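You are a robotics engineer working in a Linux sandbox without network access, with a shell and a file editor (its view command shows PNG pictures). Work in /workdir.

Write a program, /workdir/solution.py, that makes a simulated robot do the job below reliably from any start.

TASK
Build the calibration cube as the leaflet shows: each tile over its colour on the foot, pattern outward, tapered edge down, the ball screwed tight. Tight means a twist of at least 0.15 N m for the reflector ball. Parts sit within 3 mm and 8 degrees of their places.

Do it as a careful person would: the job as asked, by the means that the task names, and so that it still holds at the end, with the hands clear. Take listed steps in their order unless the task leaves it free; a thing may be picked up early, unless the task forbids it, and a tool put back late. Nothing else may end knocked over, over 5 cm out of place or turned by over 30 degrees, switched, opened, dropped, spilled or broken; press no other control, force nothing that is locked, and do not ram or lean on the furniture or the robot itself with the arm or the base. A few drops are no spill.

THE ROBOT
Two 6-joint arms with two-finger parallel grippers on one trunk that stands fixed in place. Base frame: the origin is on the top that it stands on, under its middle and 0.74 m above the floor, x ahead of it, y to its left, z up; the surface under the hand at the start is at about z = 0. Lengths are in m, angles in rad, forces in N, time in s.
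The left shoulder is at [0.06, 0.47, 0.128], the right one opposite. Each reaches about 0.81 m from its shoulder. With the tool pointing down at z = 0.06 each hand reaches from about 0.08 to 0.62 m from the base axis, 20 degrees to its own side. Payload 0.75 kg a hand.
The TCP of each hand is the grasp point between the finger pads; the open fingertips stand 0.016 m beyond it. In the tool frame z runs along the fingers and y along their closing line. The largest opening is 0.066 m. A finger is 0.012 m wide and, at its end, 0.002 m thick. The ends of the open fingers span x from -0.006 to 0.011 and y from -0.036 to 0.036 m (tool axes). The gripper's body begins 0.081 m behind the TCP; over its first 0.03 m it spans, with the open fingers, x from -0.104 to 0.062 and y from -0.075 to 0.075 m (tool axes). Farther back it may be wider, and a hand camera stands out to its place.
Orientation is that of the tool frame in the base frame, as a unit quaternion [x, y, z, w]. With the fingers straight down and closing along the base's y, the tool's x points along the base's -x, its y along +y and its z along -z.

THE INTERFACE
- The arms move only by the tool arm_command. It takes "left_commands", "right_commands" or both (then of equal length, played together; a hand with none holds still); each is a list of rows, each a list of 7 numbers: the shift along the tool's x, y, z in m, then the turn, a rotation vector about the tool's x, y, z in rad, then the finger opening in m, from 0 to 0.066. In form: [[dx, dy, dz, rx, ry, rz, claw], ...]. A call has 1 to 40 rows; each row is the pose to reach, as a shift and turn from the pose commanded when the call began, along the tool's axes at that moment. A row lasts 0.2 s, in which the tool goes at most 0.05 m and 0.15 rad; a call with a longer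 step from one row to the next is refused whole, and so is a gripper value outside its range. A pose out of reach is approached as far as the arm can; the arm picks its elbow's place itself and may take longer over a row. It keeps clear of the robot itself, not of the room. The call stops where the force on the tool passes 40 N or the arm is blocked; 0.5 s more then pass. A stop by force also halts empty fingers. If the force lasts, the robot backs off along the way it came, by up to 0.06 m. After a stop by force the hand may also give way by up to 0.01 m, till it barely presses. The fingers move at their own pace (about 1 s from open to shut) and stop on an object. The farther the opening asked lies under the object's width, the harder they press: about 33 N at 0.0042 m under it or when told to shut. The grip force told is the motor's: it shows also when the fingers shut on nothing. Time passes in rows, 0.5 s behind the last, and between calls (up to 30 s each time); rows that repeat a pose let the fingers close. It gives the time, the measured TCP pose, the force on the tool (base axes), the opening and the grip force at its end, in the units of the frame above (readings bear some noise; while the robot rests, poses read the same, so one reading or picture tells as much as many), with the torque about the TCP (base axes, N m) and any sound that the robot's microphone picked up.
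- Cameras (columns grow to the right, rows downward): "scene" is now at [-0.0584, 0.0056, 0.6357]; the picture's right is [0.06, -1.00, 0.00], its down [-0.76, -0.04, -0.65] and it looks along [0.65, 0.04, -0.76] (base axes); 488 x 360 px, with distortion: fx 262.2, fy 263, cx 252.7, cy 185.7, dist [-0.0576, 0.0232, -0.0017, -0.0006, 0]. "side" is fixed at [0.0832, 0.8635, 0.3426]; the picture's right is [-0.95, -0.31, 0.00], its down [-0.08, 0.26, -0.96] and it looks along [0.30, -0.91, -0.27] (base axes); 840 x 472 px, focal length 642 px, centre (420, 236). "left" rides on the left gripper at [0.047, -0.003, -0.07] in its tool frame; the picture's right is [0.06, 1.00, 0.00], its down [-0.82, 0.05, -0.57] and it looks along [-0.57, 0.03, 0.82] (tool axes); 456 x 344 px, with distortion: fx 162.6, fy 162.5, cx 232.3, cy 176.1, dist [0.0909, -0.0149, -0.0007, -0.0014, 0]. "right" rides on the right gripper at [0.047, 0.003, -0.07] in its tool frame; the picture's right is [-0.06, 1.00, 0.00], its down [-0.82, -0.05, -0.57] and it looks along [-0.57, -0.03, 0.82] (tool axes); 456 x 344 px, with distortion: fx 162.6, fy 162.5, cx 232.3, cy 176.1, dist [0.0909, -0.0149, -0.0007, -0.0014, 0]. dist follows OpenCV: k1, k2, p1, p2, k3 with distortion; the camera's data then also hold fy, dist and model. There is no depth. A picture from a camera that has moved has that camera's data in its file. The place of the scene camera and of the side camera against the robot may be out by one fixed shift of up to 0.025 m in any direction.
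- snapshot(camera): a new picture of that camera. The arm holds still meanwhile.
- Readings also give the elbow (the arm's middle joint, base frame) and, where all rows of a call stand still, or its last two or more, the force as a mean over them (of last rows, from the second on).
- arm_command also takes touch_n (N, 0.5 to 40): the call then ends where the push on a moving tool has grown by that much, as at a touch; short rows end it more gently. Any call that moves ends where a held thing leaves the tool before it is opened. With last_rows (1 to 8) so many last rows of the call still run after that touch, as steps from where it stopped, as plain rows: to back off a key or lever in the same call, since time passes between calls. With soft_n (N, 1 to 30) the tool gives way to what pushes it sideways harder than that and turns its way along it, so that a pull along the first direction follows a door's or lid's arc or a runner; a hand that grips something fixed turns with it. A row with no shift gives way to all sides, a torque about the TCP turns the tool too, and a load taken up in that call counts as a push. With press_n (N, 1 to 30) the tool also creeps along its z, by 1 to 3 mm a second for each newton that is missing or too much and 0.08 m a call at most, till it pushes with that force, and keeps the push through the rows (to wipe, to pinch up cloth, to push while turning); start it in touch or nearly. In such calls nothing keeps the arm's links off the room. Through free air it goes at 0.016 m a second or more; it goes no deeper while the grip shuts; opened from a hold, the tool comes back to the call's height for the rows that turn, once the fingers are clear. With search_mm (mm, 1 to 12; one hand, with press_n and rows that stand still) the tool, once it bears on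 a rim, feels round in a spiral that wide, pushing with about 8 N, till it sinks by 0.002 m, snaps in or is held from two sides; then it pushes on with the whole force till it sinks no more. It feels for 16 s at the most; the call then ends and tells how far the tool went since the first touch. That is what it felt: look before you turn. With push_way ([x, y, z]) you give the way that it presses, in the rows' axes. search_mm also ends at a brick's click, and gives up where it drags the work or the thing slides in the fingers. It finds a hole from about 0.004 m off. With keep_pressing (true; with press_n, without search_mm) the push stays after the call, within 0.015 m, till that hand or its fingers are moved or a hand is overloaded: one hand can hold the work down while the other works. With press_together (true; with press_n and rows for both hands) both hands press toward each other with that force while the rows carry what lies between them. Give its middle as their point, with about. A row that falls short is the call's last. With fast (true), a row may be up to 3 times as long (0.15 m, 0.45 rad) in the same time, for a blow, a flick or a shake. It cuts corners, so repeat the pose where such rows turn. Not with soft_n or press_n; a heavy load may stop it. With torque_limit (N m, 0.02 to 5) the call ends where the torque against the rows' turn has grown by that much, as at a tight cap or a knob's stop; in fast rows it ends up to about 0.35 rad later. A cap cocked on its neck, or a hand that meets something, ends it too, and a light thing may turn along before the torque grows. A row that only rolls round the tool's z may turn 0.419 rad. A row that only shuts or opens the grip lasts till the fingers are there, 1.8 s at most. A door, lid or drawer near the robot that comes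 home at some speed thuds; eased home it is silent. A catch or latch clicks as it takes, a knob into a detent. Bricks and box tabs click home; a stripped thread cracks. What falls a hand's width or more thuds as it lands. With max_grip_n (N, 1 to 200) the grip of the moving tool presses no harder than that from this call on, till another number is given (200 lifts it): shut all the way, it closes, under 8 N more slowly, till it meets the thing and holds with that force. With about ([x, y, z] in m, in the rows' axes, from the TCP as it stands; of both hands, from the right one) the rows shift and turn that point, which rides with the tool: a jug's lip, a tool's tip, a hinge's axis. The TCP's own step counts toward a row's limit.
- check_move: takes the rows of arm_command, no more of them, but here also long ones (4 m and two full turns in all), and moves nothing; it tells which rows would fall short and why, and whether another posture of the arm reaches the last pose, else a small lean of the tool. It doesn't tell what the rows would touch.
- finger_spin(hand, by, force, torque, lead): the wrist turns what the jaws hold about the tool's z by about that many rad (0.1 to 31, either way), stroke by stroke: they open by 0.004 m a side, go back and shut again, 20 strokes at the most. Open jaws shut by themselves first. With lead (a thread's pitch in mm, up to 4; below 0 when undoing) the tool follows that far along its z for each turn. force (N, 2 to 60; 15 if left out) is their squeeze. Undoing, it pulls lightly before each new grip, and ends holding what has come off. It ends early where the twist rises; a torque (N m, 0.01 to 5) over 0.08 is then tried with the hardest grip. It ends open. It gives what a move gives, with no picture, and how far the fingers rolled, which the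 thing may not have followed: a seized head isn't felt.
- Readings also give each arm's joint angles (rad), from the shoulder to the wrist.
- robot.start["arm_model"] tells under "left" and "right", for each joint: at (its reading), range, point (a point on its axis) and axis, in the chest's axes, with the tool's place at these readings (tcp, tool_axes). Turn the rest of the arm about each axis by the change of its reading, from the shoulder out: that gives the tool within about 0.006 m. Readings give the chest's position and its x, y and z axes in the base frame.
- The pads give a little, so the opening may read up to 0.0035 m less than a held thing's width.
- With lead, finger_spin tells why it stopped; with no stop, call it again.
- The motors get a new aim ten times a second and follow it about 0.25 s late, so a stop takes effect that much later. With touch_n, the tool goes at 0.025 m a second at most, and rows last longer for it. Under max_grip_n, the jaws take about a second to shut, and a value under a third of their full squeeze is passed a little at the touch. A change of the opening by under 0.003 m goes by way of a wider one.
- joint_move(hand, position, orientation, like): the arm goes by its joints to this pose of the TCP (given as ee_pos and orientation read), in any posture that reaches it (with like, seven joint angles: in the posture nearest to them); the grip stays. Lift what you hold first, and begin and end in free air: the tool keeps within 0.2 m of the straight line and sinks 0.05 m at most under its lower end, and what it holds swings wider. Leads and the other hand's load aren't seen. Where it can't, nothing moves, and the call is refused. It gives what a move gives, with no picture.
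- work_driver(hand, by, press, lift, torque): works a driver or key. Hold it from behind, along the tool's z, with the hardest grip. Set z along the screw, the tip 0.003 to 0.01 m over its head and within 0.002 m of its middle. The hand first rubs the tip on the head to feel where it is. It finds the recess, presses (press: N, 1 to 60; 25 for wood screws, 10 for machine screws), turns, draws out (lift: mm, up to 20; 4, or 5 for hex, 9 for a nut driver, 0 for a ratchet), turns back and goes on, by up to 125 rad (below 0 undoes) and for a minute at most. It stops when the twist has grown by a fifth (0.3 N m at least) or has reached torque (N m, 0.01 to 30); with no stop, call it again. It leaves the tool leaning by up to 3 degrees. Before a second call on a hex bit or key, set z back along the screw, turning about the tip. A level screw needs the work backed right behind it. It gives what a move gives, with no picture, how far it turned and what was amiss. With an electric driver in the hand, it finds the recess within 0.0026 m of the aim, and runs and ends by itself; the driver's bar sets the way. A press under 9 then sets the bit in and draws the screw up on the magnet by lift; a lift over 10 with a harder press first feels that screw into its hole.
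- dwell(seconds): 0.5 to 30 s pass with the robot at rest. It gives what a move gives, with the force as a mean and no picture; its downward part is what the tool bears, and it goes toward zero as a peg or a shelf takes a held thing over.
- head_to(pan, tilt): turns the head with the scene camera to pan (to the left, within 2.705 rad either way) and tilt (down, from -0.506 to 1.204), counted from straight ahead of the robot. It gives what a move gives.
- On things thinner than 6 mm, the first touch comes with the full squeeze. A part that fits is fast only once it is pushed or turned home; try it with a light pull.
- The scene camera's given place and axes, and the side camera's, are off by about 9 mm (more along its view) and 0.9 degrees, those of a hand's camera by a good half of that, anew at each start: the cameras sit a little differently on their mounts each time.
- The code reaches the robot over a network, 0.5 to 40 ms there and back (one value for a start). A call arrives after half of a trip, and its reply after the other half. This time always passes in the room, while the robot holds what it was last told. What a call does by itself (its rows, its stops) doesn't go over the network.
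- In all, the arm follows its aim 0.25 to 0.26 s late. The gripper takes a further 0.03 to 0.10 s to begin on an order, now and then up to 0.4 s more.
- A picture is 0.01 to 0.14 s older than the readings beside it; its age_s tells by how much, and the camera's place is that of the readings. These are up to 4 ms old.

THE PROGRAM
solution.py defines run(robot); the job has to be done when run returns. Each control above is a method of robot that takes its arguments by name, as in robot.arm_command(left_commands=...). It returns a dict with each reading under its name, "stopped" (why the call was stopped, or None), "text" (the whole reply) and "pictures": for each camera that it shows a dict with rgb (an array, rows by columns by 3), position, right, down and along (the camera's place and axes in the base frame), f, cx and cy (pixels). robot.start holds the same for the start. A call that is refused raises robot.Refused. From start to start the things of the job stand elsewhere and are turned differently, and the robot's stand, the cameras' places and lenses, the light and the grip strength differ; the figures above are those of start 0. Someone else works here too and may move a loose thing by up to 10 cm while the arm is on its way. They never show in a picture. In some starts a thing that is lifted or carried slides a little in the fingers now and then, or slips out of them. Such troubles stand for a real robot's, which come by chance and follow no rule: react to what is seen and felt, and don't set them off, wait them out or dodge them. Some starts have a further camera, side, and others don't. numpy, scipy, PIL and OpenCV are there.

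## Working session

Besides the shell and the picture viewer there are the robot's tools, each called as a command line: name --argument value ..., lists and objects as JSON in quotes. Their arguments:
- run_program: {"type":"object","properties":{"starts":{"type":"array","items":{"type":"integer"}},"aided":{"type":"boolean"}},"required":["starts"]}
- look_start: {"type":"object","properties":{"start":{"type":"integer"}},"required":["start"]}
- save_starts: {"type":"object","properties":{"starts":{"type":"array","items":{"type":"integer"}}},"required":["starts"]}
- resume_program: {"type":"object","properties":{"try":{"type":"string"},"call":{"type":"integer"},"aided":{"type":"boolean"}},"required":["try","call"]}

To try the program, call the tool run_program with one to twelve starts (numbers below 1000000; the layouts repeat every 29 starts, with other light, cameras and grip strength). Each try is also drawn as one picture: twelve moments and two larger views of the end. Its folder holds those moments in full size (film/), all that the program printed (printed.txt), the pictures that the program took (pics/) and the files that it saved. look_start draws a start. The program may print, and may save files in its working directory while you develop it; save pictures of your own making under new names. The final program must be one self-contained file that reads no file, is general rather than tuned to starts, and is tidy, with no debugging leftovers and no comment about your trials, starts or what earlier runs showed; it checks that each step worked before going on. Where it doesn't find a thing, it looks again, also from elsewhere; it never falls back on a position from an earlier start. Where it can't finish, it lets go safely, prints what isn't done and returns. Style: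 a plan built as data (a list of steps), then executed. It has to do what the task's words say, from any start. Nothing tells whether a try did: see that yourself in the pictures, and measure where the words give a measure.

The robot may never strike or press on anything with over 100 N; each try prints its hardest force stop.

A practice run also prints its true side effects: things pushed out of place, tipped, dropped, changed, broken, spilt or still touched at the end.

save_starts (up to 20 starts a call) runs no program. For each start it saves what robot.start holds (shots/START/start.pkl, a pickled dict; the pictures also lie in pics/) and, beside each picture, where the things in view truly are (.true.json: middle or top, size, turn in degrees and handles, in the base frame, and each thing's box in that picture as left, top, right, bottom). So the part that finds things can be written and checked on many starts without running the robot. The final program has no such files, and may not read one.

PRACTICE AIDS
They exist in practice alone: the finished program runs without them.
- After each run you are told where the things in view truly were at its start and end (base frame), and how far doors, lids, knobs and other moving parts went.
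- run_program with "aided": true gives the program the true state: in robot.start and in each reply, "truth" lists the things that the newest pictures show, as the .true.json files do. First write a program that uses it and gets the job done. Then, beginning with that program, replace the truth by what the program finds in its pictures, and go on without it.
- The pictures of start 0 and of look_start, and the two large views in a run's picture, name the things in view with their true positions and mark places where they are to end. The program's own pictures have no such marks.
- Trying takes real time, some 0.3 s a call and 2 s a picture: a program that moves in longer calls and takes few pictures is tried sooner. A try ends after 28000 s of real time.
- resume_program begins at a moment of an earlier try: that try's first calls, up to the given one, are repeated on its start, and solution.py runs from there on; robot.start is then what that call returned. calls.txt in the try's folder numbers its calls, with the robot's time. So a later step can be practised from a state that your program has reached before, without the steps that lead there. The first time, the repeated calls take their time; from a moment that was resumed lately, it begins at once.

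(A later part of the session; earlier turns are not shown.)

run_program --starts '[155,156,157,158,159,160]'

```text
start 155: the program ran to its end; ended at 839 s after 366 calls; force stops 0; side effects: none; picture: runs/046_start155/film.png
truly, at the start (base frame, m): cube frame middle [0.237, 0.116, 0.028], turned -131.0 degrees; red marker tile middle [0.221, -0.363, 0.031], turned -77.0 degrees; green marker tile middle [0.191, -0.234, 0.031], turned -77.0 degrees; blue marker tile middle [0.236, -0.427, 0.031], turned -77.0 degrees; yellow marker tile middle [0.206, -0.298, 0.031], turned -77.0 degrees; cube lid middle [0.197, 0.232, 0.009], turned 3.0 degrees; reflector ball middle [0.349, 0.2, 0.019], turned 107.0 degrees; tile holder middle [0.214, -0.33, 0.009], turned -77.0 degrees; target foot middle [0.288, -0.072, 0.069], turned -90.0 degrees; calibration cube leaflet middle [0.528, -0.106, 0.133], turned -98.0 degrees
truly, at the end (base frame, m): cube frame middle [0.288, -0.072, 0.088], turned -179.0 degrees; red marker tile middle [0.263, -0.072, 0.091], turned -90.0 degrees; green marker tile middle [0.288, -0.097, 0.091], turned 1.0 degrees; blue marker tile middle [0.314, -0.071, 0.091], turned 91.0 degrees; yellow marker tile middle [0.288, -0.047, 0.091], turned -179.0 degrees; cube lid middle [0.288, -0.071, 0.122], turned 92.0 degrees; reflector ball middle [0.288, -0.072, 0.15], turned 145.0 degrees; tile holder middle [0.209, -0.332, 0.009], turned -77.0 degrees; calibration cube leaflet middle [0.528, -0.106, 0.133], turned -98.0 degrees; target foot middle [0.288, -0.072, 0.069], turned -90.0 degrees
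Could not put the lid on: the lid is no longer before the fingers.
The cube is built.

start 156: the program ran to its end; ended at 730 s after 334 calls; force stops 0; side effects: none; picture: runs/046_start156/film.png
truly, at the start (base frame, m): cube frame middle [0.245, 0.304, 0.028], turned -92.0 degrees; red marker tile middle [0.21, -0.263, 0.031], turned -85.0 degrees; green marker tile middle [0.197, -0.131, 0.031], turned -85.0 degrees; blue marker tile middle [0.216, -0.328, 0.031], turned -85.0 degrees; yellow marker tile middle [0.203, -0.197, 0.031], turned -85.0 degrees; cube lid middle [0.272, 0.21, 0.009], turned -119.0 degrees; reflector ball middle [0.355, 0.24, 0.019], turned -70.0 degrees; target foot middle [0.288, 0.028, 0.069], turned -90.0 degrees; calibration cube leaflet middle [0.527, 0.127, 0.133], turned -89.0 degrees; tile holder middle [0.207, -0.23, 0.009], turned -85.0 degrees
truly, at the end (base frame, m): cube frame middle [0.288, 0.028, 0.088], turned -90.0 degrees; red marker tile middle [0.263, 0.028, 0.091], turned -90.0 degrees; green marker tile middle [0.288, 0.003, 0.091], turned 0.0 degrees; blue marker tile middle [0.313, 0.029, 0.091], turned 90.0 degrees; yellow marker tile middle [0.288, 0.054, 0.091], turned 180.0 degrees; cube lid middle [0.288, 0.029, 0.122], turned -90.0 degrees; reflector ball middle [0.288, 0.028, 0.15], turned 122.0 degrees; tile holder middle [0.201, -0.231, 0.009], turned -85.0 degrees
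The cube is built.

start 157: the program ran to its end; ended at 908 s after 401 calls; force stops 0; side effects: none; picture: runs/046_start157/film.png
truly, at the start (base frame, m): cube frame middle [0.387, 0.157, 0.028], turned -80.0 degrees; red marker tile middle [0.255, -0.281, 0.031], turned -97.0 degrees; green marker tile middle [0.27, -0.15, 0.031], turned -97.0 degrees; blue marker tile middle [0.247, -0.347, 0.031], turned -97.0 degrees; yellow marker tile middle [0.263, -0.216, 0.031], turned -97.0 degrees; cube lid middle [0.37, -0.121, 0.009], turned 102.0 degrees; reflector ball middle [0.294, 0.171, 0.019], turned -13.0 degrees; target foot middle [0.338, 0.028, 0.069], turned -90.0 degrees; tile holder middle [0.259, -0.248, 0.009], turned -97.0 degrees; calibration cube leaflet middle [0.6, 0.047, 0.133], turned -90.0 degrees
truly, at the end (base frame, m): cube frame middle [0.339, 0.029, 0.088], turned -90.0 degrees; red marker tile middle [0.313, 0.028, 0.091], turned -90.0 degrees; green marker tile middle [0.339, 0.003, 0.091], turned 0.0 degrees; blue marker tile middle [0.364, 0.029, 0.091], turned 90.0 degrees; yellow marker tile middle [0.339, 0.054, 0.091], turned -179.0 degrees; cube lid middle [0.338, 0.029, 0.122], turned -180.0 degrees; reflector ball middle [0.338, 0.029, 0.15], turned -4.0 degrees; tile holder middle [0.256, -0.248, 0.009], turned -97.0 degrees
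Could not put the lid on: the lid slipped out of the fingers.
The cube is built.

start 158: the program ran to its end; ended at 844 s after 382 calls; force stops 0; side effects: none; picture: runs/046_start158/film.png
truly, at the start (base frame, m): cube frame middle [0.254, 0.103, 0.028], turned -19.0 degrees; red marker tile middle [0.244, -0.302, 0.031], turned -99.0 degrees; green marker tile middle [0.263, -0.171, 0.031], turned -99.0 degrees; blue marker tile middle [0.234, -0.367, 0.031], turned -99.0 degrees; yellow marker tile middle [0.254, -0.237, 0.031], turned -99.0 degrees; cube lid middle [0.134, -0.009, 0.009], turned -32.0 degrees; reflector ball middle [0.299, 0.221, 0.019], turned 62.0 degrees; calibration cube leaflet middle [0.501, 0.037, 0.133], turned -99.0 degrees; target foot middle [0.288, -0.022, 0.069], turned -90.0 degrees; tile holder middle [0.249, -0.269, 0.009], turned -99.0 degrees
truly, at the end (base frame, m): cube frame middle [0.288, -0.022, 0.088], turned 0.0 degrees; red marker tile middle [0.263, -0.022, 0.091], turned -90.0 degrees; green marker tile middle [0.288, -0.047, 0.091], turned 0.0 degrees; blue marker tile middle [0.313, -0.022, 0.091], turned 90.0 degrees; yellow marker tile middle [0.288, 0.003, 0.091], turned -180.0 degrees; cube lid middle [0.288, -0.022, 0.122], turned -89.0 degrees; reflector ball middle [0.288, -0.022, 0.15], turned 22.0 degrees; tile holder middle [0.244, -0.269, 0.009], turned -98.0 degrees
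The cube is built.

start 159: the program ran to its end; ended at 826 s after 356 calls; force stops 0; side effects: none; picture: runs/046_start159/film.png
truly, at the start (base frame, m): cube frame middle [0.183, 0.238, 0.028], turned 171.0 degrees; red marker tile middle [0.169, -0.285, 0.031], turned -103.0 degrees; green marker tile middle [0.199, -0.157, 0.031], turned -103.0 degrees; blue marker tile middle [0.153, -0.35, 0.031], turned -103.0 degrees; yellow marker tile middle [0.184, -0.221, 0.031], turned -103.0 degrees; cube lid middle [-0.02, 0.154, 0.009], turned -127.0 degrees; reflector ball middle [0.098, 0.201, 0.019], turned 72.0 degrees; calibration cube leaflet middle [0.433, 0.02, 0.133], turned -93.0 degrees; target foot middle [0.188, 0.028, 0.069], turned -90.0 degrees; tile holder middle [0.176, -0.253, 0.009], turned -103.0 degrees
truly, at the end (base frame, m): cube frame middle [0.188, 0.028, 0.088], turned -180.0 degrees; red marker tile middle [0.163, 0.028, 0.091], turned -90.0 degrees; green marker tile middle [0.188, 0.003, 0.091], turned 0.0 degrees; blue marker tile middle [0.214, 0.028, 0.091], turned 90.0 degrees; yellow marker tile middle [0.189, 0.053, 0.091], turned -180.0 degrees; cube lid middle [0.188, 0.029, 0.122], turned -180.0 degrees; reflector ball middle [0.188, 0.028, 0.15], turned 33.0 degrees; tile holder middle [0.174, -0.253, 0.009], turned -104.0 degrees
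Could not put the frame on the foot: the frame is no longer before the fingers.
The cube is built.

start 160: the program ran to its end; ended at 816 s after 365 calls; force stops 0; side effects: none; picture: runs/046_start160/film.png
truly, at the start (base frame, m): cube frame middle [0.172, 0.153, 0.028], turned -26.0 degrees; red marker tile middle [0.248, -0.346, 0.031], turned -106.0 degrees; green marker tile middle [0.283, -0.218, 0.031], turned -106.0 degrees; blue marker tile middle [0.23, -0.409, 0.031], turned -106.0 degrees; yellow marker tile middle [0.266, -0.282, 0.031], turned -106.0 degrees; cube lid middle [0.427, 0.211, 0.009], turned 133.0 degrees; reflector ball middle [0.119, 0.009, 0.019], turned 99.0 degrees; calibration cube leaflet middle [0.456, -0.122, 0.133], turned -98.0 degrees; target foot middle [0.238, -0.022, 0.069], turned -90.0 degrees; tile holder middle [0.257, -0.314, 0.009], turned -106.0 degrees
truly, at the end (base frame, m): cube frame middle [0.238, -0.022, 0.088], turned 1.0 degrees; red marker tile middle [0.212, -0.022, 0.091], turned -89.0 degrees; green marker tile middle [0.238, -0.047, 0.091], turned 1.0 degrees; blue marker tile middle [0.263, -0.022, 0.091], turned 91.0 degrees; yellow marker tile middle [0.238, 0.003, 0.091], turned -179.0 degrees; cube lid middle [0.238, -0.022, 0.122], turned 91.0 degrees; reflector ball middle [0.238, -0.022, 0.15], turned 80.0 degrees; tile holder middle [0.251, -0.313, 0.009], turned -106.0 degrees; calibration cube leaflet middle [0.456, -0.122, 0.133], turned -98.0 degrees
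The cube is built.
```

View /workdir/runs/045_start152/film.png

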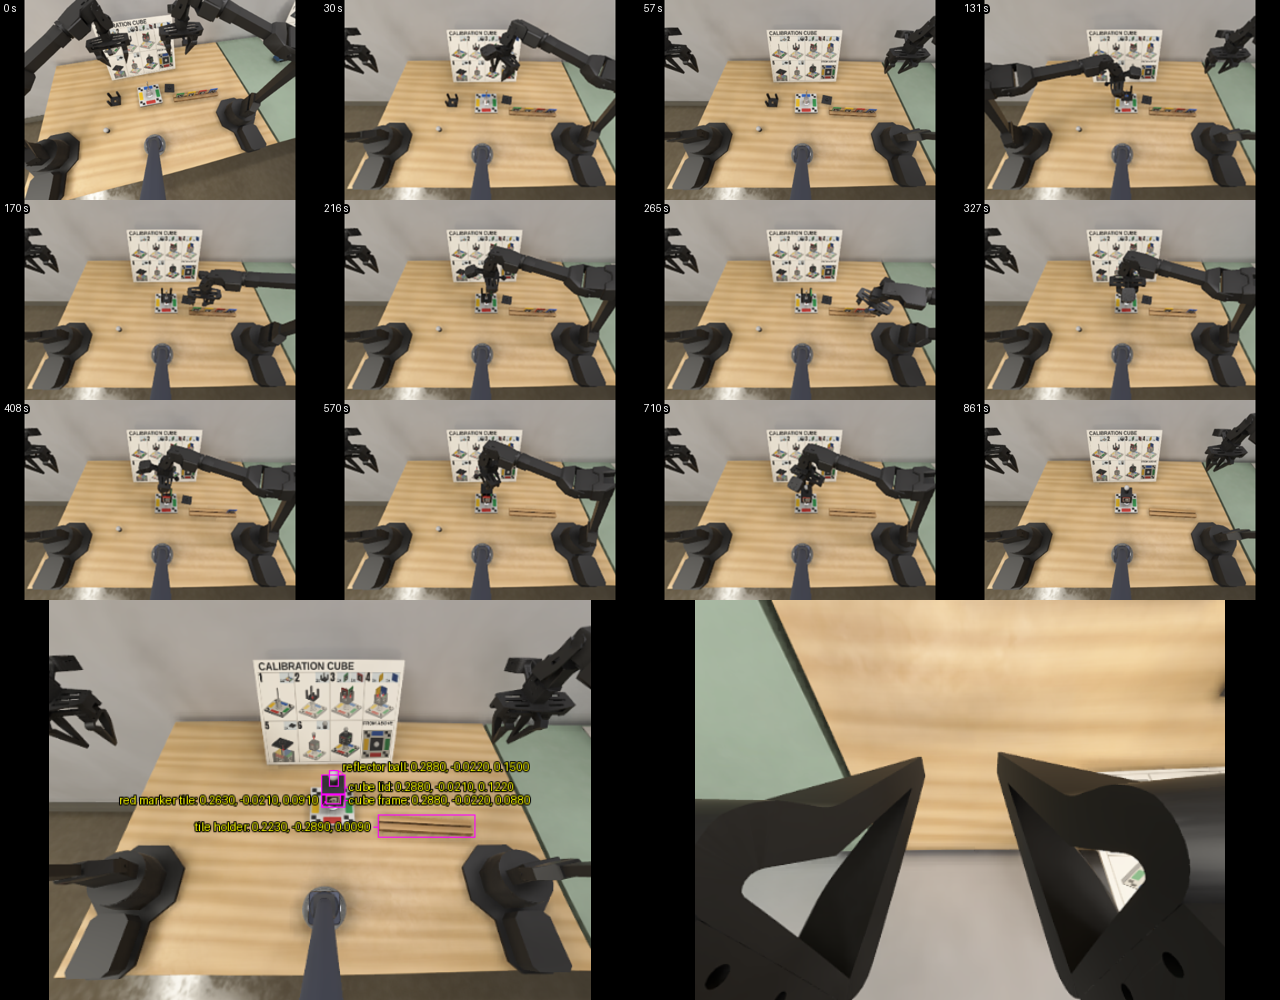

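```bash
cd /workdir && cmp solution.py view/solution_v045.py && echo "same as tested"; grep -n -i -E "truth|pickle|open\(|imwrite|debug|trial|start [0-9]|TODO" solution.py; grep -n "print(" solution.py; cat runs/04[56]_start*/printed.txt | sort | uniq -c
```

```text
same as tested
1757:                print(f"Could not {title}: {trouble}.")
1761:            print("Not done:", "; ".join(entry[0] for entry in PLAN[done:]))
1763:    print("The cube is built.")
      1 Could not put the frame on the foot: the frame is no longer before the fingers.
      1 Could not put the lid on: the lid is no longer before the fingers.
      1 Could not put the lid on: the lid slipped out of the fingers.
     12 The cube is built.
```

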